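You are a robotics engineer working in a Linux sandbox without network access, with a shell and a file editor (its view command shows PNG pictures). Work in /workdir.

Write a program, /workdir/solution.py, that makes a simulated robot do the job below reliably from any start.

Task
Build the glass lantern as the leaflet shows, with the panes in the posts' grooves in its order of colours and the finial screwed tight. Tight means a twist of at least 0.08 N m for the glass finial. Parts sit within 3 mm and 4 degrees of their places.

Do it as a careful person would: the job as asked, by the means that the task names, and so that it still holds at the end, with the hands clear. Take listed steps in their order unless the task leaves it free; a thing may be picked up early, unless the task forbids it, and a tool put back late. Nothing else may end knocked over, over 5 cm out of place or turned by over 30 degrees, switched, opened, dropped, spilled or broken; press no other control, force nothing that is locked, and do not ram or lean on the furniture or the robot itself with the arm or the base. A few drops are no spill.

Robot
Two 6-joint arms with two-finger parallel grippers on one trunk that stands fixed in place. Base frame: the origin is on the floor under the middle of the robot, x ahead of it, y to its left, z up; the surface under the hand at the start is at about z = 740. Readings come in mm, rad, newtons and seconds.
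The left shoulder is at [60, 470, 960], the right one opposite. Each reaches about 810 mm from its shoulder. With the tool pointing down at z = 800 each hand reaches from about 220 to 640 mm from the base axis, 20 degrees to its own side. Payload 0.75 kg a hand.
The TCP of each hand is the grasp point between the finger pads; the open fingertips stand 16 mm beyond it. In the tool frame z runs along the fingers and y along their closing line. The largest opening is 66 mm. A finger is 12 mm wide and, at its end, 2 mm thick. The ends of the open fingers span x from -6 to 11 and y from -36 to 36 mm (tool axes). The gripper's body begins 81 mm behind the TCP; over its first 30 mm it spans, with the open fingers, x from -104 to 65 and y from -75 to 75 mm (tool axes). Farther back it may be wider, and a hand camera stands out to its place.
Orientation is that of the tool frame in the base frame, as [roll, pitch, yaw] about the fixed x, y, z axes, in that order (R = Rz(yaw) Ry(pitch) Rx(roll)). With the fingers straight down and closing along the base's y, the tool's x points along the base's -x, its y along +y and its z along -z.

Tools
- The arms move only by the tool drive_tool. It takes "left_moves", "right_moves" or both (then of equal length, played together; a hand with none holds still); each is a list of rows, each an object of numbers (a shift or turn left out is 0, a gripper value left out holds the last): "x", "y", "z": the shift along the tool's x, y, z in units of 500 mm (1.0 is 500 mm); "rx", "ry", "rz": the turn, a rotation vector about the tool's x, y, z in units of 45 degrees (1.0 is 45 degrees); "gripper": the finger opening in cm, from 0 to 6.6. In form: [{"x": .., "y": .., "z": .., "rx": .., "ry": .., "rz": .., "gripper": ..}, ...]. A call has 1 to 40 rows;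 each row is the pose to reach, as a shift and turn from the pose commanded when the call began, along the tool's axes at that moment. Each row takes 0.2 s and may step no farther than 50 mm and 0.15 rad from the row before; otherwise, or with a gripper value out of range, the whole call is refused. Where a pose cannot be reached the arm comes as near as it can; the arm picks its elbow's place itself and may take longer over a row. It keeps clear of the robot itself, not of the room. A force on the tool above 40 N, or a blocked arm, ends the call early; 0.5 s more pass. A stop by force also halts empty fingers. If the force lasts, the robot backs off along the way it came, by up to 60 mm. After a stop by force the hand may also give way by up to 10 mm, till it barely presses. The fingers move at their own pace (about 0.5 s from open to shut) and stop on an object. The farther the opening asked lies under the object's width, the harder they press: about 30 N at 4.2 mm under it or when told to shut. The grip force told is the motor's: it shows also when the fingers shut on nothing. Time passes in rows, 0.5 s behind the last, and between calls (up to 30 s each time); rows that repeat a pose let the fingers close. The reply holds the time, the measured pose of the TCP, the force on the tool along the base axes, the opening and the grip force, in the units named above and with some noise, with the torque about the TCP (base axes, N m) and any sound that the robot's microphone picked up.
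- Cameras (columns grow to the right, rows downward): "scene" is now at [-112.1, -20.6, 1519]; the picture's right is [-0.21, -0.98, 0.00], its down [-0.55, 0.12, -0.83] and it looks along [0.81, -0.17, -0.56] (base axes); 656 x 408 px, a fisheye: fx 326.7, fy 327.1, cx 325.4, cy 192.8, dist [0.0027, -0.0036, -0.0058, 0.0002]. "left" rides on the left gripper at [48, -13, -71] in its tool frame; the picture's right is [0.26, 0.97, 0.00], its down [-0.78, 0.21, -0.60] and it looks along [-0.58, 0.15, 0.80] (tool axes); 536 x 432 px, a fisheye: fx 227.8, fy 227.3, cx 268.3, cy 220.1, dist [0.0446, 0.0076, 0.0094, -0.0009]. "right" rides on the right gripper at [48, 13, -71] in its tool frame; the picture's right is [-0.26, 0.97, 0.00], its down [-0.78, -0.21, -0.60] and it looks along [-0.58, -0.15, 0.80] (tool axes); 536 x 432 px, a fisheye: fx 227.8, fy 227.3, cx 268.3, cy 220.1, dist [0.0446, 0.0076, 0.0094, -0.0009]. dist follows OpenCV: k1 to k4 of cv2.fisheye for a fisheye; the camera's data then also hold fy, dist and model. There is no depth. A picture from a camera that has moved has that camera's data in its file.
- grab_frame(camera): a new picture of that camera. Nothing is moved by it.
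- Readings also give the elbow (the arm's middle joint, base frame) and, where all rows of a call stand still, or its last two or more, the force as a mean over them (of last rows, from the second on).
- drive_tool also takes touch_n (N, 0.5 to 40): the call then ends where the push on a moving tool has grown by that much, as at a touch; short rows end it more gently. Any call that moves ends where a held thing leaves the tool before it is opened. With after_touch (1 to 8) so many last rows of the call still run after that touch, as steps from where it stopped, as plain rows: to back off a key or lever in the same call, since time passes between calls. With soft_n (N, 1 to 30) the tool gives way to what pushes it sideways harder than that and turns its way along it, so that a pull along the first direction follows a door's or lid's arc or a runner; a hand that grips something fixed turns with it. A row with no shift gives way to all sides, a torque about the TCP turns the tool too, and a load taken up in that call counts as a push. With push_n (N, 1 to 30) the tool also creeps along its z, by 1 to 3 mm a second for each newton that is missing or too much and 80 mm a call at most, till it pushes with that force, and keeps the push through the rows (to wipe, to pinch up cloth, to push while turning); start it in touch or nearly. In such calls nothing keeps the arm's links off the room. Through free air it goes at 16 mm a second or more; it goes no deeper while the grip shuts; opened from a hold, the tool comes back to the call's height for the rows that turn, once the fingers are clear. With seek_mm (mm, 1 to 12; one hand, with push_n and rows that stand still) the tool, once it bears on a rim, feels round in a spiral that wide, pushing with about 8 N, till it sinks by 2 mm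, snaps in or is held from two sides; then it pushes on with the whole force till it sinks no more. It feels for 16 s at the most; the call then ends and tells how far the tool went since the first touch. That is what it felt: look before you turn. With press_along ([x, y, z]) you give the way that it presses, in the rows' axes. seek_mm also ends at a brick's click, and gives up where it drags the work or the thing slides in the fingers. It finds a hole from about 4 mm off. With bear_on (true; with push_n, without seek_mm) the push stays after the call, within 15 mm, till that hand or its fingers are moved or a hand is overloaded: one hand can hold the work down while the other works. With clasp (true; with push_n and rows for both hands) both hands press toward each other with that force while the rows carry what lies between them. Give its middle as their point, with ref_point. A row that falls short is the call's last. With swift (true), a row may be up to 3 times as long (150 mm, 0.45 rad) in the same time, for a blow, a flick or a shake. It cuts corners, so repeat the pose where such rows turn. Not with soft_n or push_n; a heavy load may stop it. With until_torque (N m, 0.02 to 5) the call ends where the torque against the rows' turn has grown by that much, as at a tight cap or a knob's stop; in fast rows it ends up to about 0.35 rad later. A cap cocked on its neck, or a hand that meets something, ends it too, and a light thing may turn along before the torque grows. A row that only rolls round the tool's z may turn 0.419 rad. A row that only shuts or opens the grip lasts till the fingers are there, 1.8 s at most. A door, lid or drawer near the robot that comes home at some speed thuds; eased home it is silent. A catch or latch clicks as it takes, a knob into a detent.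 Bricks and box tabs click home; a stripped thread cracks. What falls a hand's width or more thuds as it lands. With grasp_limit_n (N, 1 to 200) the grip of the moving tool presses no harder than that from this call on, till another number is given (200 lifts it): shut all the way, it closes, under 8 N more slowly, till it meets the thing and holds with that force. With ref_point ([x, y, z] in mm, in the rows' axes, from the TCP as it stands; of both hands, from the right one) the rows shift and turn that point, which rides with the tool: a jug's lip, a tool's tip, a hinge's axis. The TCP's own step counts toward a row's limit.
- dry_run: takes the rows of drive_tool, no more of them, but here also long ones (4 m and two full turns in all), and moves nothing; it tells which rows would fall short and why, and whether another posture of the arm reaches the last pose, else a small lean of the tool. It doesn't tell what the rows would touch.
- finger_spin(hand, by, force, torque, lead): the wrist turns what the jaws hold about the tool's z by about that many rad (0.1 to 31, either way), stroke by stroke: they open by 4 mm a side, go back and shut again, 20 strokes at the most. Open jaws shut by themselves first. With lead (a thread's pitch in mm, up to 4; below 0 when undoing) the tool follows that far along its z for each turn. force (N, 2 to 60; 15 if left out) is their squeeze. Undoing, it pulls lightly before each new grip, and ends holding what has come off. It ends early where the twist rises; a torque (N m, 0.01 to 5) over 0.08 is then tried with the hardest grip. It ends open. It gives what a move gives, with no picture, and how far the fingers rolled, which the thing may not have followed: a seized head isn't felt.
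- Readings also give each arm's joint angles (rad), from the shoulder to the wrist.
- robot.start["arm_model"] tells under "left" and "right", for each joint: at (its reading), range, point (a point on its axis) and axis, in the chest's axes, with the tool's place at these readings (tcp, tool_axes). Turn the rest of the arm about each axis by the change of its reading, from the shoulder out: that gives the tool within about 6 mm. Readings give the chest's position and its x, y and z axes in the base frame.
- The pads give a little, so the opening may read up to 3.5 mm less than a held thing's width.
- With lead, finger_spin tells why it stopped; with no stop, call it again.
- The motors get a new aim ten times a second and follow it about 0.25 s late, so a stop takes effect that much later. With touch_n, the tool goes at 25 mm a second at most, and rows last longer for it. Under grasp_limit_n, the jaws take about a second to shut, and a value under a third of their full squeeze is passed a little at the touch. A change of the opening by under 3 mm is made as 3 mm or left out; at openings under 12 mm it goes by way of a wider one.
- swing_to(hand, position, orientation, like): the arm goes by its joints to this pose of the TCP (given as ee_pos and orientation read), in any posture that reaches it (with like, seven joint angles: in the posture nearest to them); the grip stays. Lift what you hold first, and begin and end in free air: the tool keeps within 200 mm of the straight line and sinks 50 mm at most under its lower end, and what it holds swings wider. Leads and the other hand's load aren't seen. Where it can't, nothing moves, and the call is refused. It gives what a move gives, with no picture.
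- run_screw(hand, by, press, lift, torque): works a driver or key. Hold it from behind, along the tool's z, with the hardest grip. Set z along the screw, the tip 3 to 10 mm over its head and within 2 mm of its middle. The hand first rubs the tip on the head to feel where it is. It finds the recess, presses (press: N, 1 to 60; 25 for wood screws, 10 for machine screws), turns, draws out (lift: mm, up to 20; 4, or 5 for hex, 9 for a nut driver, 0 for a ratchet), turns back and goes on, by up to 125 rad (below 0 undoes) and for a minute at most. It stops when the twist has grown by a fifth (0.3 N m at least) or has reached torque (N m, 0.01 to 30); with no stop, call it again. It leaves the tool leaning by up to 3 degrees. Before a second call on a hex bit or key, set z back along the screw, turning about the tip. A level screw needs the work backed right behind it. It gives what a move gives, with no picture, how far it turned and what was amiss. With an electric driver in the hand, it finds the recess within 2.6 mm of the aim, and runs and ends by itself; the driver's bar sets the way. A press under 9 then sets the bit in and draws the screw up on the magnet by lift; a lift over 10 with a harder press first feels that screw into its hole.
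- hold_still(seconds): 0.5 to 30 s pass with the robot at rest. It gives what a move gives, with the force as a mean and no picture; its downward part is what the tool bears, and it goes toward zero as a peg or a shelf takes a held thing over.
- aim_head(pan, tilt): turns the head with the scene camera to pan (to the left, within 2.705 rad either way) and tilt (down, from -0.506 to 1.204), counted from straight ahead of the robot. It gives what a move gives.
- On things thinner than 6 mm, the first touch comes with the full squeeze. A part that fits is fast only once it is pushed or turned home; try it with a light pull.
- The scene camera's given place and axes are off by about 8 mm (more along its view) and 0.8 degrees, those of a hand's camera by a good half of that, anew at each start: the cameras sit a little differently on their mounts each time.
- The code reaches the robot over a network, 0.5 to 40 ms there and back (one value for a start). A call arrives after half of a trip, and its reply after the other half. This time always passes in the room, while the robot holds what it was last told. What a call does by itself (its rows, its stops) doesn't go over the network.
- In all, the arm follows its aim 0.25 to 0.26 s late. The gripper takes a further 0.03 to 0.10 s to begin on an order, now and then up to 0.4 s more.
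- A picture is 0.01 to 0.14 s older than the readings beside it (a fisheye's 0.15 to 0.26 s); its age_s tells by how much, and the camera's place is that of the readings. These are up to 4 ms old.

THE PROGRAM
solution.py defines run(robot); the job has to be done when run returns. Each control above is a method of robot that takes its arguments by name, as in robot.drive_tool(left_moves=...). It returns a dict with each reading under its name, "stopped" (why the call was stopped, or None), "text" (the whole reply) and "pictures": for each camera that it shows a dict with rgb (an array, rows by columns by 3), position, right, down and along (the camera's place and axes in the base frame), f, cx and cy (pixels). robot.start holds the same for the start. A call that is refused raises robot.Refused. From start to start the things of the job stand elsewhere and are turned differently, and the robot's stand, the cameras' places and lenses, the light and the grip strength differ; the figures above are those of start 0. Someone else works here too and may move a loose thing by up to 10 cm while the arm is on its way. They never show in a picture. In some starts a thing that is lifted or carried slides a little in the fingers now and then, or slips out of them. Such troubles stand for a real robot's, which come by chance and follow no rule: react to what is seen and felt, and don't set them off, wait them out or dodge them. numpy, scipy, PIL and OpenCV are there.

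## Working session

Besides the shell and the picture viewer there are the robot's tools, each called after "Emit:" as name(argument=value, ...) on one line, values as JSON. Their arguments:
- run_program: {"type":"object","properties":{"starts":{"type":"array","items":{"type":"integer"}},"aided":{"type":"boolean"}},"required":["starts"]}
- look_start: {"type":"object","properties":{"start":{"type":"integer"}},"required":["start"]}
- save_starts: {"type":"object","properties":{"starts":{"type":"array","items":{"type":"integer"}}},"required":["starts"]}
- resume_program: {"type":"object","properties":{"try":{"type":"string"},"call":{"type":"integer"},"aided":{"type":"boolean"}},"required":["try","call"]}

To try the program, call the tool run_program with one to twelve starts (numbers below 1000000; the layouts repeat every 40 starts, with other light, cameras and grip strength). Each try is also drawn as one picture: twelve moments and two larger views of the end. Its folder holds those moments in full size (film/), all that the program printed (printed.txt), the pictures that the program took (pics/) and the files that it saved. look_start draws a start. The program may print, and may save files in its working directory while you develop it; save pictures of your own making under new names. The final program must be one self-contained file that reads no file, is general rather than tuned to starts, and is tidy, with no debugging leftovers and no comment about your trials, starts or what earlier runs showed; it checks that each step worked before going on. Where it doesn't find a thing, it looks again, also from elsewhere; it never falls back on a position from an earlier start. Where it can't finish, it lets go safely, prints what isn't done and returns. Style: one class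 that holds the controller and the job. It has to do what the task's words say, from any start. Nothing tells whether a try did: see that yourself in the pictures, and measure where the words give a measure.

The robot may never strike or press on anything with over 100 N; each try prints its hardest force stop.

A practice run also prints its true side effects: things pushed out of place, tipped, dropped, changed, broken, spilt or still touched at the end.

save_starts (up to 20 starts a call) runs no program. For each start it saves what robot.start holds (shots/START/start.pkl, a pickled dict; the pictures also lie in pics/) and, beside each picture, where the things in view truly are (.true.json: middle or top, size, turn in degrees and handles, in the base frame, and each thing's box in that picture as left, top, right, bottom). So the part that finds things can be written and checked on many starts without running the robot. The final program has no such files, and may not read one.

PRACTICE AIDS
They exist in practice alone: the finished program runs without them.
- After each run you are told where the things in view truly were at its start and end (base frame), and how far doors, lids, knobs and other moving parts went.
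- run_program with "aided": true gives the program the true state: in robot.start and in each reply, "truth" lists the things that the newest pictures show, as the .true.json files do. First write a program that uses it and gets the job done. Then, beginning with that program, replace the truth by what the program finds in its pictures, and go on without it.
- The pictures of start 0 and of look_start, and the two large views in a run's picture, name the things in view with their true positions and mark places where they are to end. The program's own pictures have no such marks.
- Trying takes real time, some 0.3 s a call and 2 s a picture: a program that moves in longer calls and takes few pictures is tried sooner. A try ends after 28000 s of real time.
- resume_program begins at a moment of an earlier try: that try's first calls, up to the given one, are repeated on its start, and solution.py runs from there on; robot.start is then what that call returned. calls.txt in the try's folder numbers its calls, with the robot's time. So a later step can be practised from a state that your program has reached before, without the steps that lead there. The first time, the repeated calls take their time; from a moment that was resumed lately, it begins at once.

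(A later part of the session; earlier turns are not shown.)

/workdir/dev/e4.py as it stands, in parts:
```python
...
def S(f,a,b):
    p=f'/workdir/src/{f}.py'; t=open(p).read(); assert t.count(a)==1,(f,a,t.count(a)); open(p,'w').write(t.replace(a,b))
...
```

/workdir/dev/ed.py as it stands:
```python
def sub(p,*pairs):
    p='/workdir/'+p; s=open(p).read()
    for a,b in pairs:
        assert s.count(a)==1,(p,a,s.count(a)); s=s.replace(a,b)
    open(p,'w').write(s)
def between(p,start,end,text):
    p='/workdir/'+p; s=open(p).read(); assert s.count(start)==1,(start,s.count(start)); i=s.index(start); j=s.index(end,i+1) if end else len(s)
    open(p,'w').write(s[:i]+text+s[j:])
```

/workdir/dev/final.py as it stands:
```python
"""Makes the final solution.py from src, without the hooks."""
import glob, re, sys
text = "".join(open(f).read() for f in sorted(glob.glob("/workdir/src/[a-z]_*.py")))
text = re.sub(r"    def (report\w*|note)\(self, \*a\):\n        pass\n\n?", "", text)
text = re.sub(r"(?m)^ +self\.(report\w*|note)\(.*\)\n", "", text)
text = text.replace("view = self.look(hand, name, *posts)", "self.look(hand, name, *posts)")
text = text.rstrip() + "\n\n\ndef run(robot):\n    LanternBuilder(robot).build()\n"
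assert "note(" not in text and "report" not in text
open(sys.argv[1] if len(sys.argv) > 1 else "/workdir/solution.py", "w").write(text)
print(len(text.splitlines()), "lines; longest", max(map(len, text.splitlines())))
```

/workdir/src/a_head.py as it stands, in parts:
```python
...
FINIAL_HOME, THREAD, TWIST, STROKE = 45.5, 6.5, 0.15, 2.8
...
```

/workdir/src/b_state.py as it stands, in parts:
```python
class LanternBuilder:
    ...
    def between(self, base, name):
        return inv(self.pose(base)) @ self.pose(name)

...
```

```bash
cd /workdir/dev; python - <<'E'
from e4 import *
S(G,'''        offset = self.between("roof", "finial")[:3, 3] - (0, 0, FINIAL_HOME)
''','''        offset = self.between("roof", "finial")[:3, 3] - (0, 0, FINIAL_HOME)
''') if False else None
E
cd /workdir; grep -n "offset = self.between(\"roof\", \"finial\")" -A3 src/g_handle.py; grep -n "report\|note(" src/*.py | head -40; cat dev/e4.py
```

```text
269:        offset = self.between("roof", "finial")[:3, 3] - (0, 0, FINIAL_HOME)
270-        self.note("finial", offset, self.between("plinth", "roof")[:3, 3])
271-        return offset
272-
src/c_vision.py:185:                self.note("jump", names[0], other.shift, fit.score, other.score)
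src/c_vision.py:190:        self.report(view, names[0], marks, fit, seen)
src/c_vision.py:231:    def report(self, *a):
src/c_vision.py:242:        self.report(view, tool, marks, fit, fit.quality > 0.4)
src/c_vision.py:307:    def report_search(self, *a):
src/f_find.py:19:    def report_votes(self, *a):
src/f_find.py:53:            self.report_search(name, finds, likeness)
src/f_find.py:87:        self.report_votes(votes)
src/f_find.py:108:        self.note("grooves", name, notches * 10, turn)
src/g_handle.py:32:        self.note("pick", name, untwist(inv(goal(0)) @ self.tool(hand)))
src/g_handle.py:40:        self.note("width", self.opening[hand], self.reading[f"{hand}_grip_force"])
src/g_handle.py:58:    def note(self, *a):
src/g_handle.py:160:        self.note("dock", name, untwist(inv(at(fit.off, -3)) @ self.pose(name)))
src/g_handle.py:165:        self.note("swept", self.miss(name, seat))
src/g_handle.py:168:        self.note("seen", miss)
src/g_handle.py:172:        self.note("home", self.miss(name, seat))
src/g_handle.py:192:            self.note("go", stops[-1], self.miss(name, seat), tops, [view.seen[n] for n in (name, *posts)])
src/g_handle.py:205:        self.note("home", self.miss(name, seat))
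src/g_handle.py:217:        self.note("seated", name, miss)
src/g_handle.py:251:            self.note("side", side)
src/g_handle.py:270:        self.note("finial", offset, self.between("plinth", "roof")[:3, 3])
src/h_job.py:8:            self.note("DROP", plan.name, self.pose(plan.name)[:3, 3])
src/h_job.py:32:        self.note("PLAN", plan.name, plan.finish.__name__, plan.hand, plan.score, np.arccos(np.clip(-plan.grasp[2, 2], -1, 1)), plan.seat[:3, 3])
src/h_job.py:46:                self.note("SETBACK", trouble)
from ed import *
A,B,C,D,E,F,G,H='a_head b_state c_vision d_move e_plan f_find g_handle h_job'.split()
def S(f,a,b):
    p=f'/workdir/src/{f}.py'; t=open(p).read(); assert t.count(a)==1,(f,a,t.count(a)); open(p,'w').write(t.replace(a,b))
def BT(f,a,z,b):
    p=f'/workdir/src/{f}.py'; t=open(p).read(); assert t.count(a)==1,(f,a); i=t.index(a); j=t.index(z,i+1) if z else len(t); open(p,'w').write(t[:i]+b+t[j:])
if __name__=='__main__':
  S(A,'''# The leaflet: colours''','''# How a part may come to rest after a fall: the height of what it is on, and its tilt.
RESTS = {"finial": ((0, 1.15), (0, np.pi)), "tea light": ((PLINTH_HEIGHT, 0), (0, QUARTER)), "roof": ((135, 0),),
         "post": ((8, 0), (8, 0.4), (0, 1.3), (0, QUARTER), (0, 1.8)), "pane": ((6, 0), (PLINTH_HEIGHT, 0))}
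# The leaflet: colours''')
  S(A,'"flame": ((-0.35','"amber": ((-0.35')
  S(A,'"flame": grid(','"amber": grid(')
  S(A,'''                           half=np.abs(cloud[:, :2]).max(0))
''','''                           half=np.ptp(cloud, axis=0) / 2, middle=upright(z=cloud[:, 2].max() / 2))


def resting(model, floor, tilt):
    """A part's pose with this tilt, over a point of the table, with its lowest point this high."""
    tilted = frame(turn=(0, tilt, 0)) @ inv(model.middle)
    return upright(z=TABLE + floor - carry(tilted, model.cloud)[:, 2].min()) @ tilted
''')
  BT(A,'    knob = solid(circle(9, 9)','    return {"plinth": plinth','''    knob = solid(circle(9, 9), circle(14, 12.7), circle(14, 22), circle(10, 26), circle(4, 28))
    finial = shape([rim(circle(8.9, 0)), rim(circle(14, 22))], [knob, solid(circle(8.9, 0), circle(8.9, 9))],
                   {"teal": np.r_[circle(9, 20)[::4], [(0, 0, 23)]], "amber": circle(6, 2)[::6]}, [knob], 0)

''')
  S(A,'''    tilts = np.array([0, 0.15, 0.3, 0.45, 0.6, 0.68, 0.75, 0.83, 0.9])
''','''    tilts, turns = np.array([0, 0.15, 0.3, 0.45, 0.6, 0.68, 0.75, 0.83, 0.9]), np.arange(0.45, 2.7, 0.075)
''')
  S(A,'''            "screwing": grasps''','''            "fallen post": grasps(POST_LENGTH - 21, 18, 4, turns, 0, pad=(3, 0, 12)),
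            "fallen tea light": grasps(11, 38, 24, turns, 0, pad=(3, 0, 12)),
            "fallen finial": grasps(17, 28, 24, turns, 0, pad=(3, 0, 12)),
            "screwing": grasps''')
  S(A,'''def worth(ease''','''def is_poised(tools):
    """Which tool poses come from above, with the fingers closing level and the gripper's body off the table."""
    return (tools[..., 2, 2] < 0) & (np.abs(tools[..., 2, :2] + (0.07, 0)) < (0.74, 0.3)).all(-1)


def worth(ease''')
  S(A,'''def hidden(eye''','''def exposed(eye, points, solids):
    """The points in a body that none of its other solids hides."""
    for body in solids:
        within = (points @ body.faces[:, :3].T + body.faces[:, 3]).max(1) < 0.3
        points = points[within | ~hidden(eye, points, [body], -0.3)]
    return points


def hidden(eye''')
  S(B,'self.doubtful, self.seated, self.held, self.last_view = set(), set(), None, None','self.doubtful, self.seated, self.held, self.last_view = {}, set(), None, None')
  S(B,'''slot=slot, offset=None, colour=None,
                                           shape=self.shapes.get(kind), grasps=self.grasps.get(kind), found=False, visited=[])''','''slot=slot, offset=None, colour=None,
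                                           kind=kind, shape=self.shapes.get(kind), found=False, visited=[])''')
  S(B,'''    def parts(self, without=()):''','''    def is_fallen(self, name):
        return self.pose(name)[2, 2] < 0.85

    def parts(self, without=()):''')
  S(C,'paint = {colour: np.concatenate(p) for colour, p in paint.items()}\n','paint = {colour: exposed(eye, np.concatenate(p), own) for colour, p in paint.items()}\n')
  BT(C,'    def jump(self, name):','    def look(self','''    def drift(self, name, shift, turn):
        """The doubt about a part that may have been pushed this far.  Off its foot on the table it may also rock."""
        pose, model = self.pose(name), self.nodes[name].shape
        rock = 0.06 * (pose[2, 3] > TABLE + 3)
        sigma = (shift, shift, 40 * rock, rock, rock, max(turn * bool(model.period), 2 * rock))
        spread = adjoint(inv(pose) @ upright(*(pose @ model.middle)[:3, 3])) * sigma
        return spread @ spread.T

    def jump(self, name):
        """How far a part may have gone unnoticed: been pushed, slid between the fingers, or rocked in its seat."""
        node = self.nodes[name]
        if node.parent is None:
            return self.drift(name, 6, 0.06)
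        if node.parent in TOOLS:
            spread = adjoint(inv(node.pose) @ frame(PAD)) * (3, 0.3, 7, 0.01, 0.08, 0.01)
        else:
            spread = np.diag((1, 1, 2, 0.04, 0.04, 0.04))
        return spread @ spread.T

''')
  BT(C,'    def search(self, name, views):','    def report_search','''    def search(self, name, views, floor=0, tilt=0, near=None):
        """Likely poses of a part that rests this high with this tilt, by several pictures at once."""
        node, names = self.nodes[name], self.family(name)
        rest, back, paint, edges = resting(node.shape, floor, tilt), inv(self.pose(name)), {}, []
        for n in names:
            member, m = self.nodes[n], back @ self.pose(n)
            edges.append(carry(m, member.shape.edges))
            for colour, points in member.shape.paint.items():
                shown = exposed(1000 * rest[2, :3], points, member.shape.solids)
                paint.setdefault(member.colour or colour, []).append(carry(m, shown))
        edges = np.concatenate(edges)
        points, runs = along(edges, np.linalg.norm(edges[:, 1] - edges[:, 0], axis=1), 150 if node.shape.period else 24)
        marks = SimpleNamespace(points=points, runs=runs, paint={c: np.concatenate(p) for c, p in paint.items()})
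        total = sum(len(p) for p in marks.paint.values())
        masks = [self.sight(view, names, TABLE + floor + 18) for view in views]

        def lying(guesses):
            return frame(guesses * (1, 1, 0), guesses * (0, 0, 1)) @ rest

        def rate(guesses, slack):
            poses = lying(guesses)
            rated = [self.rate(v, marks, inv(v.pose) @ poses, slack, m) for v, m in zip(views, masks)]
            return sum(s * n for s, n in rated) / (sum(n for _, n in rated) + 0.3 * total)

        step, turn = (10, 0.2) if node.shape.period else (4, 0.6)
        period = 2 * np.pi if 0 < tilt < np.pi else node.shape.period or turn
        guesses = grid(np.arange(180, 760, step), np.arange(-520, 580, step),
                       heading(self.pose(name)) + np.arange(-period / 2, period / 2, turn))
        if near is not None:
            guesses = guesses[np.linalg.norm(guesses[:, :2] - near, axis=1) < 240]
        scores = np.concatenate([rate(part, None) for part in np.array_split(guesses, 1 + len(guesses) // 4000)])
        guesses, finds = guesses[np.argsort(-scores)], []
        for _ in range(1 if name in LARGE else 4 if near is None else 2):
            finds.append(self.anneal(rate, guesses[:800], np.diag([step, step, 0.75 * turn]), 4.0)[0][0])
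            guesses = guesses[np.linalg.norm(guesses[:, :2] - finds[-1][:2], axis=1) > 35]
        finds = lying(np.array(finds))
        if name in POSTS:
            finds = np.r_[finds, finds @ frame((0, 0, POST_LENGTH), (0, np.pi, 0))] if tilt == QUARTER else finds
            finds = (finds[:, None] @ QUARTERS).reshape(-1, 4, 4)
        return list(finds)

    def sight(self, view, names, height):
        """Where in a picture neither the robot nor other parts hide what is at this height."""
        covered = np.uint8(~view.open)
        for body in self.solids(self.parts(names)) + view.robot:
            corners = carry(inv(view.pose), np.maximum(body.corners, (-np.inf, -np.inf, height)))
            pairs = corners[:, None] + np.linspace(0, 1, 4)[:, None, None, None] * (corners - corners[:, None])
            ahead = pairs[pairs[..., 2] > 5]
            if len(ahead) and body.corners[:, 2].max() > height - 10:
                cv2.fillConvexPoly(covered, cv2.convexHull(np.int32(project(view, ahead))), 1)
        return cv2.dilate(covered, np.ones((3, 3), np.uint8)) == 0

    def likeness(self, name, views, pose):
        """How well edges and colours show the part in this pose, from 0 to 2, over the pictures that have it in sight."""
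        marks = []
        with self.imagine(name, inv(self.pose(self.nodes[name].parent)) @ pose):
            doubt = self.drift(name, 4, 0.02) + np.diag(np.square((0.1, 0.1, 1, 0.004, 0.004, 0.004)))
            for view in views:
                prior = inv(view.pose) @ pose
                shown = self.marks(view, self.family(name), prior)
                if shown.share > 0.4 and (fit := self.fit(view, shown, prior, doubt)):
                    marks.append(fit.quality + fit.colour)
        return sum(marks) / (len(marks) + 0.05)

''')
  S(C,'body.corners[:, 2].max() > height - 10','body.corners[:, 2].max() > height')
```

```bash
cd /workdir; python - <<'E'
p='dev/final.py'
t=open(p).read()
t=t.replace('text = text.rstrip()','''text = text.replace("""        offset = self.between("roof", "finial")[:3, 3] - (0, 0, FINIAL_HOME)
        return offset
""", """        return self.between("roof", "finial")[:3, 3] - (0, 0, FINIAL_HOME)
""")
text = text.rstrip()''')
open(p,'w').write(t)
E
python dev/final.py; python -c "import ast;ast.parse(open('solution.py').read())"; cp solution.py tmp/final_038.py
```

```text
1825 lines; longest 137
```

Emit:
run_program(starts=[440,441,442,443,444,445,446,447,448,449,450,451])

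```text
start 440: the program ran to its end; ended at 683 s after 407 calls; force stops 0; side effects: none; picture: runs/038_start440/film.png
truly, at the start (base frame, mm): lantern plinth middle [474.0, 9.0, 755.0], turned 16.0 degrees; grooved corner post middle [498.0, 343.0, 812.0], turned -86.0 degrees; grooved corner post middle [502.0, 288.0, 812.0], turned -86.0 degrees; grooved corner post middle [505.0, 233.0, 812.0], turned 4.0 degrees; grooved corner post middle [509.0, 178.0, 812.0], turned -176.0 degrees; teal lantern pane middle [567.0, -211.0, 802.0], turned -121.0 degrees; yellow lantern pane middle [498.0, -170.0, 802.0], turned -121.0 degrees; red lantern pane middle [506.0, -305.0, 802.0], turned -121.0 degrees; blue lantern pane middle [441.0, -266.0, 802.0], turned -121.0 degrees; battery tea light middle [330.0, -102.0, 759.0], turned 74.0 degrees; lantern roof middle [355.0, 293.0, 765.0], turned 135.0 degrees; glass finial middle [294.0, 59.0, 754.0], turned -148.0 degrees; post stand middle [503.0, 261.0, 751.0], turned -86.0 degrees; pane stand middle [502.0, -237.0, 753.0], turned -121.0 degrees
truly, at the end (base frame, mm): lantern plinth middle [305.0, 29.0, 755.0], turned -70.0 degrees; grooved corner post middle [250.0, 55.0, 815.0], turned -72.0 degrees; grooved corner post middle [279.0, -26.0, 814.0], turned 18.0 degrees; grooved corner post middle [360.0, 3.0, 814.0], turned 110.0 degrees; yellow lantern pane middle [264.0, 14.0, 820.0], turned -70.0 degrees; red lantern pane middle [319.0, -11.0, 820.0], turned -161.0 degrees; lantern roof middle [306.0, 29.0, 897.0], turned 108.0 degrees; glass finial middle [306.0, 29.0, 929.0], turned -51.0 degrees; post stand middle [502.0, 261.0, 751.0], turned -86.0 degrees;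 pane stand middle [502.0, -238.0, 753.0], turned -121.0 degrees
Setback: stopped in row 14 (left hand): the held thing left the tool; the commanded pose is now the measured one
The lantern is built.

start 441: the program ran to its end; ended at 656 s after 386 calls; force stops 0; side effects: none; picture: runs/038_start441/film.png
truly, at the start (base frame, mm): lantern plinth middle [452.0, 86.0, 755.0], turned -6.0 degrees; grooved corner post middle [563.0, 427.0, 812.0], turned -98.0 degrees; grooved corner post middle [555.0, 372.0, 812.0], turned -98.0 degrees; grooved corner post middle [547.0, 318.0, 812.0], turned -8.0 degrees; grooved corner post middle [539.0, 263.0, 812.0], turned 172.0 degrees; teal lantern pane middle [411.0, -72.0, 802.0], turned -67.0 degrees; yellow lantern pane middle [337.0, -102.0, 802.0], turned -67.0 degrees; red lantern pane middle [451.0, -176.0, 802.0], turned -67.0 degrees; blue lantern pane middle [380.0, -206.0, 802.0], turned -67.0 degrees; battery tea light middle [303.0, 153.0, 759.0], turned -163.0 degrees; lantern roof middle [388.0, 284.0, 765.0], turned 48.0 degrees; glass finial middle [573.0, 79.0, 754.0], turned -50.0 degrees; pane stand middle [394.0, -139.0, 753.0], turned -67.0 degrees; post stand middle [551.0, 345.0, 751.0], turned -98.0 degrees
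truly, at the end (base frame, mm): lantern plinth middle [318.0, 45.0, 755.0], turned 20.0 degrees; grooved corner post middle [262.0, 70.0, 815.0], turned -71.0 degrees; grooved corner post middle [292.0, -11.0, 814.0], turned 19.0 degrees; grooved corner post middle [373.0, 19.0, 814.0], turned 110.0 degrees; teal lantern pane middle [277.0, 29.0, 820.0], turned -70.0 degrees; yellow lantern pane middle [332.0, 3.0, 820.0], turned 20.0 degrees; lantern roof middle [318.0, 45.0, 896.0], turned 20.0 degrees; glass finial middle [318.0, 45.0, 929.0], turned 59.0 degrees; post stand middle [550.0, 345.0, 751.0], turned -98.0 degrees
The lantern is built.

start 442: the program ran to its end; ended at 814 s after 478 calls; force stops 0; side effects: none; picture: runs/038_start442/film.png
truly, at the start (base frame, mm): lantern plinth middle [377.0, 79.0, 755.0], turned -120.0 degrees; grooved corner post middle [515.0, 436.0, 812.0], turned -83.0 degrees; grooved corner post middle [522.0, 382.0, 812.0], turned -83.0 degrees; grooved corner post middle [529.0, 327.0, 812.0], turned 7.0 degrees; grooved corner post middle [536.0, 273.0, 812.0], turned -173.0 degrees; teal lantern pane middle [639.0, 17.0, 802.0], turned -99.0 degrees; yellow lantern pane middle [560.0, 29.0, 802.0], turned -99.0 degrees; red lantern pane middle [619.0, -93.0, 802.0], turned -99.0 degrees; blue lantern pane middle [543.0, -82.0, 802.0], turned -99.0 degrees; battery tea light middle [346.0, -50.0, 759.0], turned 67.0 degrees; lantern roof middle [402.0, 363.0, 765.0], turned -89.0 degrees; glass finial middle [706.0, -188.0, 754.0], turned -139.0 degrees; pane stand middle [590.0, -32.0, 753.0], turned -99.0 degrees; post stand middle [526.0, 355.0, 751.0], turned -83.0 degrees
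truly, at the end (base frame, mm): lantern plinth middle [352.0, -44.0, 755.0], turned -90.0 degrees; grooved corner post middle [395.0, -87.0, 814.0], turned 89.0 degrees; grooved corner post middle [309.0, -1.0, 814.0], turned -90.0 degrees; grooved corner post middle [309.0, -87.0, 814.0], turned -1.0 degrees; grooved corner post middle [395.0, -1.0, 814.0], turned 179.0 degrees; teal lantern pane middle [352.0, -1.0, 820.0], turned 180.0 degrees; yellow lantern pane middle [309.0, -44.0, 820.0], turned -89.0 degrees; red lantern pane middle [352.0, -87.0, 820.0], turned -180.0 degrees; lantern roof middle [352.0, -44.0, 896.0], turned -91.0 degrees; glass finial middle [352.0, -44.0, 929.0], turned 68.0 degrees; post stand middle [523.0, 355.0, 751.0], turned -83.0 degrees
Setback: the plinth is not seen where it should be
Setback: stopped in row 4 (right hand): the held thing left the tool; the commanded pose is now the measured one
The lantern is built.

start 443: the program ran to its end; ended at 699 s after 404 calls; force stops 0; side effects: none; picture: runs/038_start443/film.png
truly, at the start (base frame, mm): lantern plinth middle [343.0, 26.0, 755.0], turned -67.0 degrees; grooved corner post middle [495.0, 248.0, 812.0], turned -80.0 degrees; grooved corner post middle [505.0, 194.0, 812.0], turned -80.0 degrees; grooved corner post middle [515.0, 140.0, 812.0], turned 10.0 degrees; grooved corner post middle [525.0, 86.0, 812.0], turned -170.0 degrees; teal lantern pane middle [434.0, -230.0, 802.0], turned -113.0 degrees; yellow lantern pane middle [361.0, -198.0, 802.0], turned -113.0 degrees; red lantern pane middle [387.0, -331.0, 802.0], turned -113.0 degrees; blue lantern pane middle [317.0, -301.0, 802.0], turned -113.0 degrees; battery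 tea light middle [443.0, -98.0, 759.0], turned -115.0 degrees; lantern roof middle [314.0, 195.0, 765.0], turned -102.0 degrees; glass finial middle [503.0, 2.0, 754.0], turned -178.0 degrees; pane stand middle [374.0, -265.0, 753.0], turned -113.0 degrees; lantern leaflet middle [701.0, -125.0, 873.0], turned -88.0 degrees; post stand middle [510.0, 167.0, 751.0], turned -80.0 degrees
truly, at the end (base frame, mm): lantern plinth middle [316.0, -15.0, 755.0], turned -80.0 degrees; grooved corner post middle [266.0, 20.0, 814.0], turned -82.0 degrees; grooved corner post middle [280.0, -65.0, 814.0], turned 9.0 degrees; grooved corner post middle [365.0, -50.0, 814.0], turned 100.0 degrees; teal lantern pane middle [323.0, -58.0, 820.0], turned -170.0 degrees; blue lantern pane middle [273.0, -22.0, 820.0], turned -81.0 degrees; lantern roof middle [316.0, -15.0, 896.0], turned -81.0 degrees; glass finial middle [316.0, -15.0, 929.0], turned 70.0 degrees; pane stand middle [374.0, -265.0, 753.0], turned -113.0 degrees
The lantern is built.

start 444: the program ran to its end; ended at 690 s after 391 calls; force stops 0; side effects: none; picture: runs/038_start444/film.png
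truly, at the start (base frame, mm): lantern plinth middle [535.0, 28.0, 755.0], turned 29.0 degrees; grooved corner post middle [577.0, 352.0, 812.0], turned -111.0 degrees; grooved corner post middle [557.0, 300.0, 812.0], turned -111.0 degrees; grooved corner post middle [538.0, 249.0, 812.0], turned -21.0 degrees; grooved corner post middle [519.0, 197.0, 812.0], turned 159.0 degrees; teal lantern pane middle [478.0, -141.0, 802.0], turned -84.0 degrees; yellow lantern pane middle [399.0, -150.0, 802.0], turned -84.0 degrees; red lantern pane middle [487.0, -253.0, 802.0], turned -84.0 degrees; blue lantern pane middle [411.0, -261.0, 802.0], turned -84.0 degrees; battery tea light middle [304.0, -167.0, 759.0], turned 22.0 degrees; lantern roof middle [371.0, 258.0, 765.0], turned 36.0 degrees; glass finial middle [358.0, -37.0, 754.0], turned 97.0 degrees; pane stand middle [443.0, -201.0, 753.0], turned -84.0 degrees
truly, at the end (base frame, mm): lantern plinth middle [306.0, -10.0, 755.0], turned -79.0 degrees; grooved corner post middle [255.0, 24.0, 814.0], turned -80.0 degrees; grooved corner post middle [272.0, -61.0, 814.0], turned 11.0 degrees; grooved corner post middle [356.0, -44.0, 815.0], turned 101.0 degrees; teal lantern pane middle [263.0, -19.0, 820.0], turned -79.0 degrees; yellow lantern pane middle [314.0, -53.0, 820.0], turned -168.0 degrees; lantern roof middle [306.0, -11.0, 897.0], turned 9.0 degrees; glass finial middle [306.0, -11.0, 929.0], turned -62.0 degrees; pane stand middle [443.0, -201.0, 753.0], turned -84.0 degrees
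The lantern is built.

start 445: the program ran to its end; ended at 696 s after 418 calls; force stops 0; side effects: none; picture: runs/038_start445/film.png
truly, at the start (base frame, mm): lantern plinth middle [487.0, 67.0, 755.0], turned -172.0 degrees; grooved corner post middle [589.0, 358.0, 812.0], turned -104.0 degrees; grooved corner post middle [576.0, 304.0, 812.0], turned -104.0 degrees; grooved corner post middle [562.0, 251.0, 812.0], turned -14.0 degrees; grooved corner post middle [549.0, 198.0, 812.0], turned 166.0 degrees; teal lantern pane middle [543.0, -88.0, 802.0], turned -97.0 degrees; yellow lantern pane middle [464.0, -79.0, 802.0], turned -97.0 degrees; red lantern pane middle [527.0, -199.0, 802.0], turned -97.0 degrees; blue lantern pane middle [451.0, -190.0, 802.0], turned -97.0 degrees; battery tea light middle [331.0, -280.0, 759.0], turned -107.0 degrees; lantern roof middle [311.0, 189.0, 765.0], turned 49.0 degrees
truly, at the end (base frame, mm): lantern plinth middle [310.0, -27.0, 755.0], turned -170.0 degrees; grooved corner post middle [260.0, 7.0, 814.0], turned -81.0 degrees; grooved corner post middle [275.0, -77.0, 814.0], turned 9.0 degrees; grooved corner post middle [360.0, -62.0, 814.0], turned 99.0 degrees; yellow lantern pane middle [267.0, -35.0, 820.0], turned -80.0 degrees; red lantern pane middle [317.0, -70.0, 820.0], turned -170.0 degrees; lantern roof middle [310.0, -27.0, 896.0], turned 9.0 degrees; glass finial middle [310.0, -27.0, 929.0], turned -171.0 degrees
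Setback: the tea light is not seen where it should be
The lantern is built.

start 446: the program ran to its end; ended at 695 s after 413 calls; force stops 0; side effects: none; picture: runs/038_start446/film.png
truly, at the start (base frame, mm): lantern plinth middle [487.0, 9.0, 755.0], turned 178.0 degrees; grooved corner post middle [518.0, 333.0, 812.0], turned -114.0 degrees; grooved corner post middle [496.0, 283.0, 812.0], turned -114.0 degrees; grooved corner post middle [473.0, 233.0, 812.0], turned -24.0 degrees; grooved corner post middle [451.0, 182.0, 812.0], turned 156.0 degrees; teal lantern pane middle [435.0, -128.0, 802.0], turned -89.0 degrees; yellow lantern pane middle [355.0, -130.0, 802.0], turned -89.0 degrees; red lantern pane middle [435.0, -240.0, 802.0], turned -89.0 degrees; blue lantern pane middle [358.0, -242.0, 802.0], turned -89.0 degrees; battery tea light middle [616.0, -139.0, 759.0], turned 0.0 degrees; lantern roof middle [306.0, 144.0, 765.0], turned -100.0 degrees; glass finial middle [274.0, -72.0, 754.0], turned 113.0 degrees; pane stand middle [395.0, -185.0, 753.0], turned -89.0 degrees; post stand middle [484.0, 258.0, 751.0], turned -114.0 degrees
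truly, at the end (base frame, mm): lantern plinth middle [302.0, 24.0, 755.0], turned -159.0 degrees; grooved corner post middle [247.0, 49.0, 814.0], turned -71.0 degrees; grooved corner post middle [277.0, -32.0, 814.0], turned 20.0 degrees; grooved corner post middle [358.0, -1.0, 814.0], turned 110.0 degrees; red lantern pane middle [262.0, 9.0, 820.0], turned -70.0 degrees; blue lantern pane middle [317.0, -17.0, 820.0], turned -160.0 degrees; lantern roof middle [303.0, 24.0, 896.0], turned -70.0 degrees; glass finial middle [303.0, 24.0, 929.0], turned -140.0 degrees; post stand middle [481.0, 260.0, 751.0], turned -114.0 degrees; pane stand middle [395.0, -185.0, 753.0], turned -89.0 degrees
Setback: the roof is not seen where it should be
The lantern is built.

start 447: the program ran to its end; ended at 713 s after 430 calls; force stops 0; side effects: none; picture: runs/038_start447/film.png
truly, at the start (base frame, mm): lantern plinth middle [363.0, 52.0, 755.0], turned 82.0 degrees; grooved corner post middle [555.0, 251.0, 812.0], turned -85.0 degrees; grooved corner post middle [560.0, 196.0, 812.0], turned -85.0 degrees; grooved corner post middle [564.0, 142.0, 812.0], turned 5.0 degrees; grooved corner post middle [569.0, 87.0, 812.0], turned -175.0 degrees; teal lantern pane middle [530.0, -135.0, 802.0], turned -93.0 degrees; yellow lantern pane middle [450.0, -130.0, 802.0], turned -93.0 degrees; red lantern pane middle [520.0, -246.0, 802.0], turned -93.0 degrees; blue lantern pane middle [443.0, -242.0, 802.0], turned -93.0 degrees; battery tea light middle [478.0, 3.0, 759.0], turned -165.0 degrees; lantern roof middle [330.0, 233.0, 765.0], turned -129.0 degrees; glass finial middle [286.0, -197.0, 754.0], turned 38.0 degrees; post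 stand middle [562.0, 169.0, 751.0], turned -85.0 degrees; pane stand middle [485.0, -188.0, 753.0], turned -93.0 degrees; lantern leaflet middle [783.0, 115.0, 873.0], turned -91.0 degrees
truly, at the end (base frame, mm): lantern plinth middle [310.0, -52.0, 755.0], turned 80.0 degrees; grooved corner post middle [275.0, -2.0, 814.0], turned -101.0 degrees; grooved corner post middle [260.0, -87.0, 814.0], turned -11.0 degrees; grooved corner post middle [344.0, -102.0, 814.0], turned 78.0 degrees; yellow lantern pane middle [268.0, -44.0, 820.0], turned -101.0 degrees; red lantern pane middle [302.0, -94.0, 820.0], turned -10.0 degrees; lantern roof middle [309.0, -51.0, 896.0], turned -101.0 degrees; glass finial middle [309.0, -51.0, 929.0], turned -102.0 degrees
The lantern is built.

start 448: the program ran to its end; ended at 693 s after 414 calls; force stops 0; side effects: none; picture: runs/038_start448/film.png
truly, at the start (base frame, mm): lantern plinth middle [431.0, 47.0, 755.0], turned -104.0 degrees; grooved corner post middle [526.0, 356.0, 812.0], turned -69.0 degrees; grooved corner post middle [546.0, 305.0, 812.0], turned -69.0 degrees; grooved corner post middle [567.0, 254.0, 812.0], turned 21.0 degrees; grooved corner post middle [587.0, 202.0, 812.0], turned -159.0 degrees; teal lantern pane middle [478.0, -173.0, 802.0], turned -125.0 degrees; yellow lantern pane middle [412.0, -127.0, 802.0], turned -125.0 degrees; red lantern pane middle [411.0, -263.0, 802.0], turned -125.0 degrees; blue lantern pane middle [348.0, -219.0, 802.0], turned -125.0 degrees; battery tea light middle [347.0, 174.0, 759.0], turned -171.0 degrees; lantern roof middle [372.0, 314.0, 765.0], turned 6.0 degrees; glass finial middle [582.0, -65.0, 754.0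], turned 150.0 degrees; pane stand middle [412.0, -195.0, 753.0], turned -125.0 degrees; post stand middle [557.0, 279.0, 751.0], turned -69.0 degrees
truly, at the end (base frame, mm): lantern plinth middle [299.0, -26.0, 755.0], turned -90.0 degrees; grooved corner post middle [256.0, 17.0, 814.0], turned -91.0 degrees; grooved corner post middle [256.0, -68.0, 814.0], turned -1.0 degrees; grooved corner post middle [342.0, -69.0, 814.0], turned 89.0 degrees; yellow lantern pane middle [256.0, -26.0, 820.0], turned -90.0 degrees; red lantern pane middle [299.0, -69.0, 820.0], turned 179.0 degrees; lantern roof middle [299.0, -25.0, 896.0], turned 89.0 degrees; glass finial middle [299.0, -25.0, 929.0], turned 26.0 degrees; pane stand middle [411.0, -195.0, 753.0], turned -125.0 degrees
Setback: stopped in row 8 (left hand): the held thing left the tool; the commanded pose is now the measured one
The lantern is built.

start 449: the program ran to its end; ended at 761 s after 425 calls; force stops 0; side effects: none; picture: runs/038_start449/film.png
truly, at the start (base frame, mm): lantern plinth middle [406.0, 11.0, 755.0], turned -91.0 degrees; grooved corner post middle [552.0, 277.0, 812.0], turned -83.0 degrees; grooved corner post middle [559.0, 223.0, 812.0], turned -83.0 degrees; grooved corner post middle [566.0, 168.0, 812.0], turned 7.0 degrees; grooved corner post middle [573.0, 114.0, 812.0], turned -173.0 degrees; teal lantern pane middle [573.0, -180.0, 802.0], turned -89.0 degrees; yellow lantern pane middle [493.0, -182.0, 802.0], turned -89.0 degrees; red lantern pane middle [571.0, -292.0, 802.0], turned -89.0 degrees; blue lantern pane middle [495.0, -293.0, 802.0], turned -89.0 degrees; lantern roof middle [373.0, 181.0, 765.0], turned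 -84.0 degrees; glass finial middle [432.0, -236.0, 754.0], turned -3.0 degrees; post stand middle [562.0, 195.0, 751.0], turned -83.0 degrees
truly, at the end (base frame, mm): lantern plinth middle [349.0, -51.0, 755.0], turned -91.0 degrees; grooved corner post middle [392.0, -9.0, 814.0], turned 178.0 degrees; grooved corner post middle [306.0, -7.0, 814.0], turned -92.0 degrees; grooved corner post middle [305.0, -93.0, 814.0], turned -2.0 degrees; grooved corner post middle [391.0, -95.0, 814.0], turned 88.0 degrees; teal lantern pane middle [349.0, -94.0, 820.0], turned -1.0 degrees; blue lantern pane middle [306.0, -51.0, 820.0], turned -92.0 degrees; lantern roof middle [349.0, -51.0, 896.0], turned -2.0 degrees; glass finial middle [349.0, -51.0, 929.0], turned -110.0 degrees
The lantern is built.

start 450: the program ran to its end; ended at 736 s after 434 calls; force stops 0; side effects: none; picture: runs/038_start450/film.png
truly, at the start (base frame, mm): lantern plinth middle [514.0, -33.0, 755.0], turned 125.0 degrees; grooved corner post middle [503.0, 278.0, 812.0], turned -72.0 degrees; grooved corner post middle [520.0, 226.0, 812.0], turned -72.0 degrees; grooved corner post middle [538.0, 173.0, 812.0], turned 18.0 degrees; grooved corner post middle [555.0, 121.0, 812.0], turned -162.0 degrees; teal lantern pane middle [547.0, -214.0, 802.0], turned -94.0 degrees; yellow lantern pane middle [467.0, -208.0, 802.0], turned -94.0 degrees; red lantern pane middle [536.0, -325.0, 802.0], turned -94.0 degrees; blue lantern pane middle [459.0, -320.0, 802.0], turned -94.0 degrees; battery tea light middle [313.0, -59.0, 759.0], turned 116.0 degrees; lantern roof middle [345.0, 83.0, 765.0], turned -95.0 degrees; glass finial middle [334.0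, -171.0, 754.0], turned 60.0 degrees; post stand middle [529.0, 199.0, 751.0], turned -72.0 degrees; pane stand middle [502.0, -267.0, 753.0], turned -94.0 degrees
truly, at the end (base frame, mm): lantern plinth middle [289.0, -69.0, 755.0], turned 99.0 degrees; grooved corner post middle [240.0, -33.0, 814.0], turned -83.0 degrees; grooved corner post middle [253.0, -118.0, 814.0], turned 8.0 degrees; grooved corner post middle [338.0, -105.0, 815.0], turned 98.0 degrees; teal lantern pane middle [295.0, -111.0, 820.0], turned -172.0 degrees; blue lantern pane middle [247.0, -76.0, 820.0], turned -82.0 degrees; lantern roof middle [289.0, -69.0, 897.0], turned -83.0 degrees; glass finial middle [289.0, -69.0, 929.0], turned -56.0 degrees; pane stand middle [501.0, -267.0, 753.0], turned -94.0 degrees
The lantern is built.

start 451: the program ran to its end; ended at 784 s after 460 calls; force stops 0; side effects: none; picture: runs/038_start451/film.png
truly, at the start (base frame, mm): lantern plinth middle [462.0, 49.0, 755.0], turned 178.0 degrees; grooved corner post middle [587.0, 330.0, 812.0], turned -104.0 degrees; grooved corner post middle [573.0, 277.0, 812.0], turned -104.0 degrees; grooved corner post middle [560.0, 223.0, 812.0], turned -14.0 degrees; grooved corner post middle [546.0, 170.0, 812.0], turned 166.0 degrees; teal lantern pane middle [590.0, -121.0, 802.0], turned -69.0 degrees; yellow lantern pane middle [515.0, -150.0, 802.0], turned -69.0 degrees; red lantern pane middle [626.0, -227.0, 802.0], turned -69.0 degrees; blue lantern pane middle [555.0, -254.0, 802.0], turned -69.0 degrees; battery tea light middle [342.0, -29.0, 759.0], turned 127.0 degrees; lantern roof middle [613.0, 59.0, 765.0], turned -179.0 degrees; glass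 finial middle [365.0, -162.0, 754.0], turned -143.0 degrees; pane stand middle [571.0, -188.0, 753.0], turned -69.0 degrees
truly, at the end (base frame, mm): lantern plinth middle [348.0, -44.0, 755.0], turned -180.0 degrees; grooved corner post middle [305.0, -2.0, 814.0], turned -91.0 degrees; grooved corner post middle [306.0, -87.0, 814.0], turned -1.0 degrees; grooved corner post middle [392.0, -87.0, 814.0], turned 89.0 degrees; yellow lantern pane middle [306.0, -45.0, 820.0], turned -90.0 degrees; red lantern pane middle [348.0, -87.0, 820.0], turned 179.0 degrees; lantern roof middle [348.0, -45.0, 896.0], turned 179.0 degrees; glass finial middle [348.0, -45.0, 929.0], turned 117.0 degrees
Setback: stopped in row 5 (left hand): the held thing left the tool; the commanded pose is now the measured one
The lantern is built.
```

View /workdir/runs/038_start442/film.png

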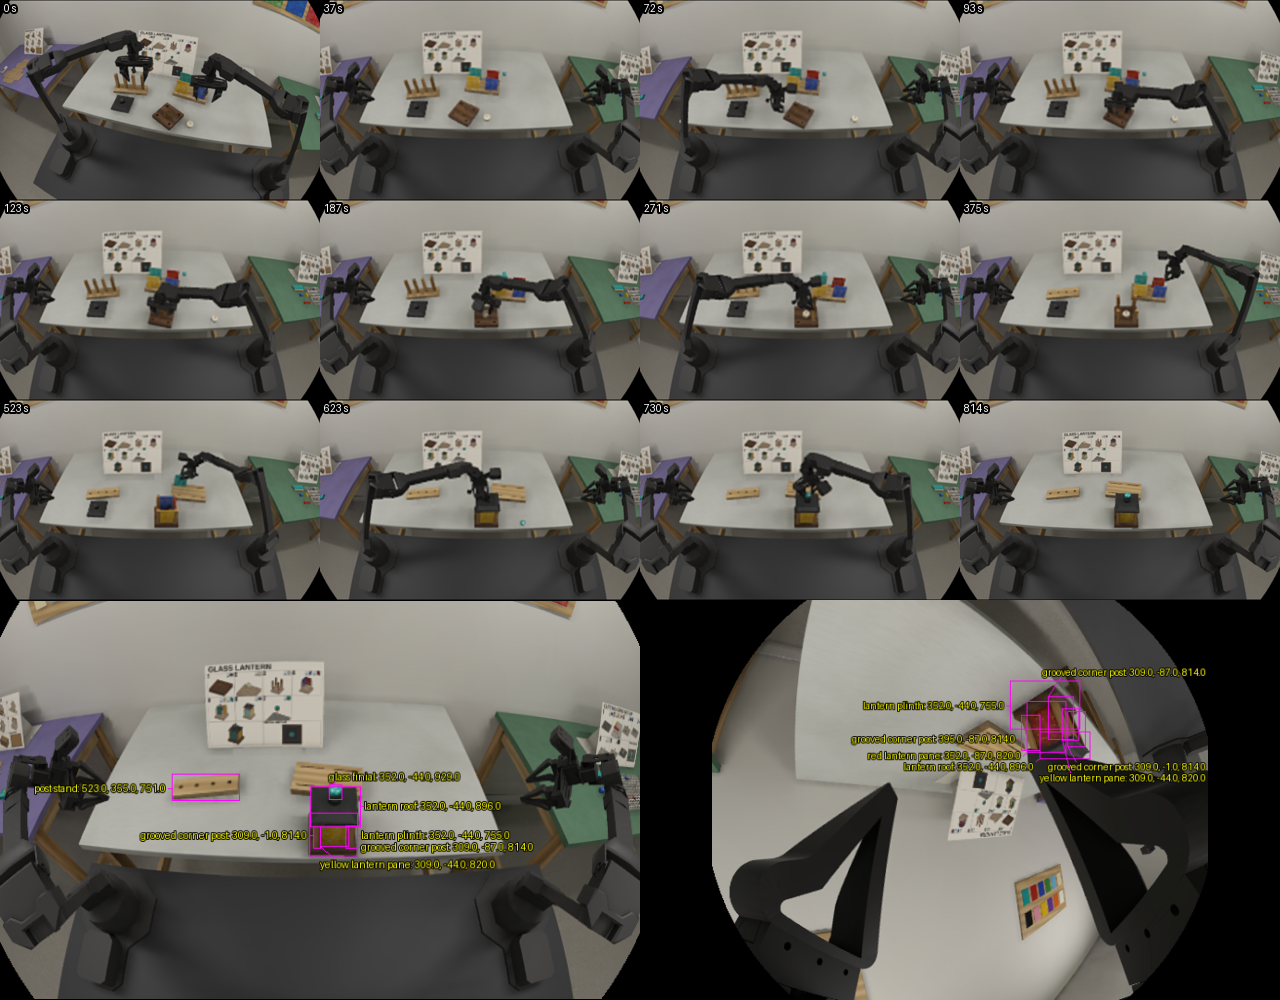

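```bash
cd /workdir; ls runs/038_start442 runs/038_start442/film
```

```text
runs/038_start442:
calls.txt
film
film.png
pics
printed.txt
solution.py

runs/038_start442/film:
00_0s.png
01_37s.png
02_72s.png
03_93s.png
04_123s.png
05_187s.png
06_271s.png
07_375s.png
08_523s.png
09_623s.png
10_730s.png
11_814s.png
```

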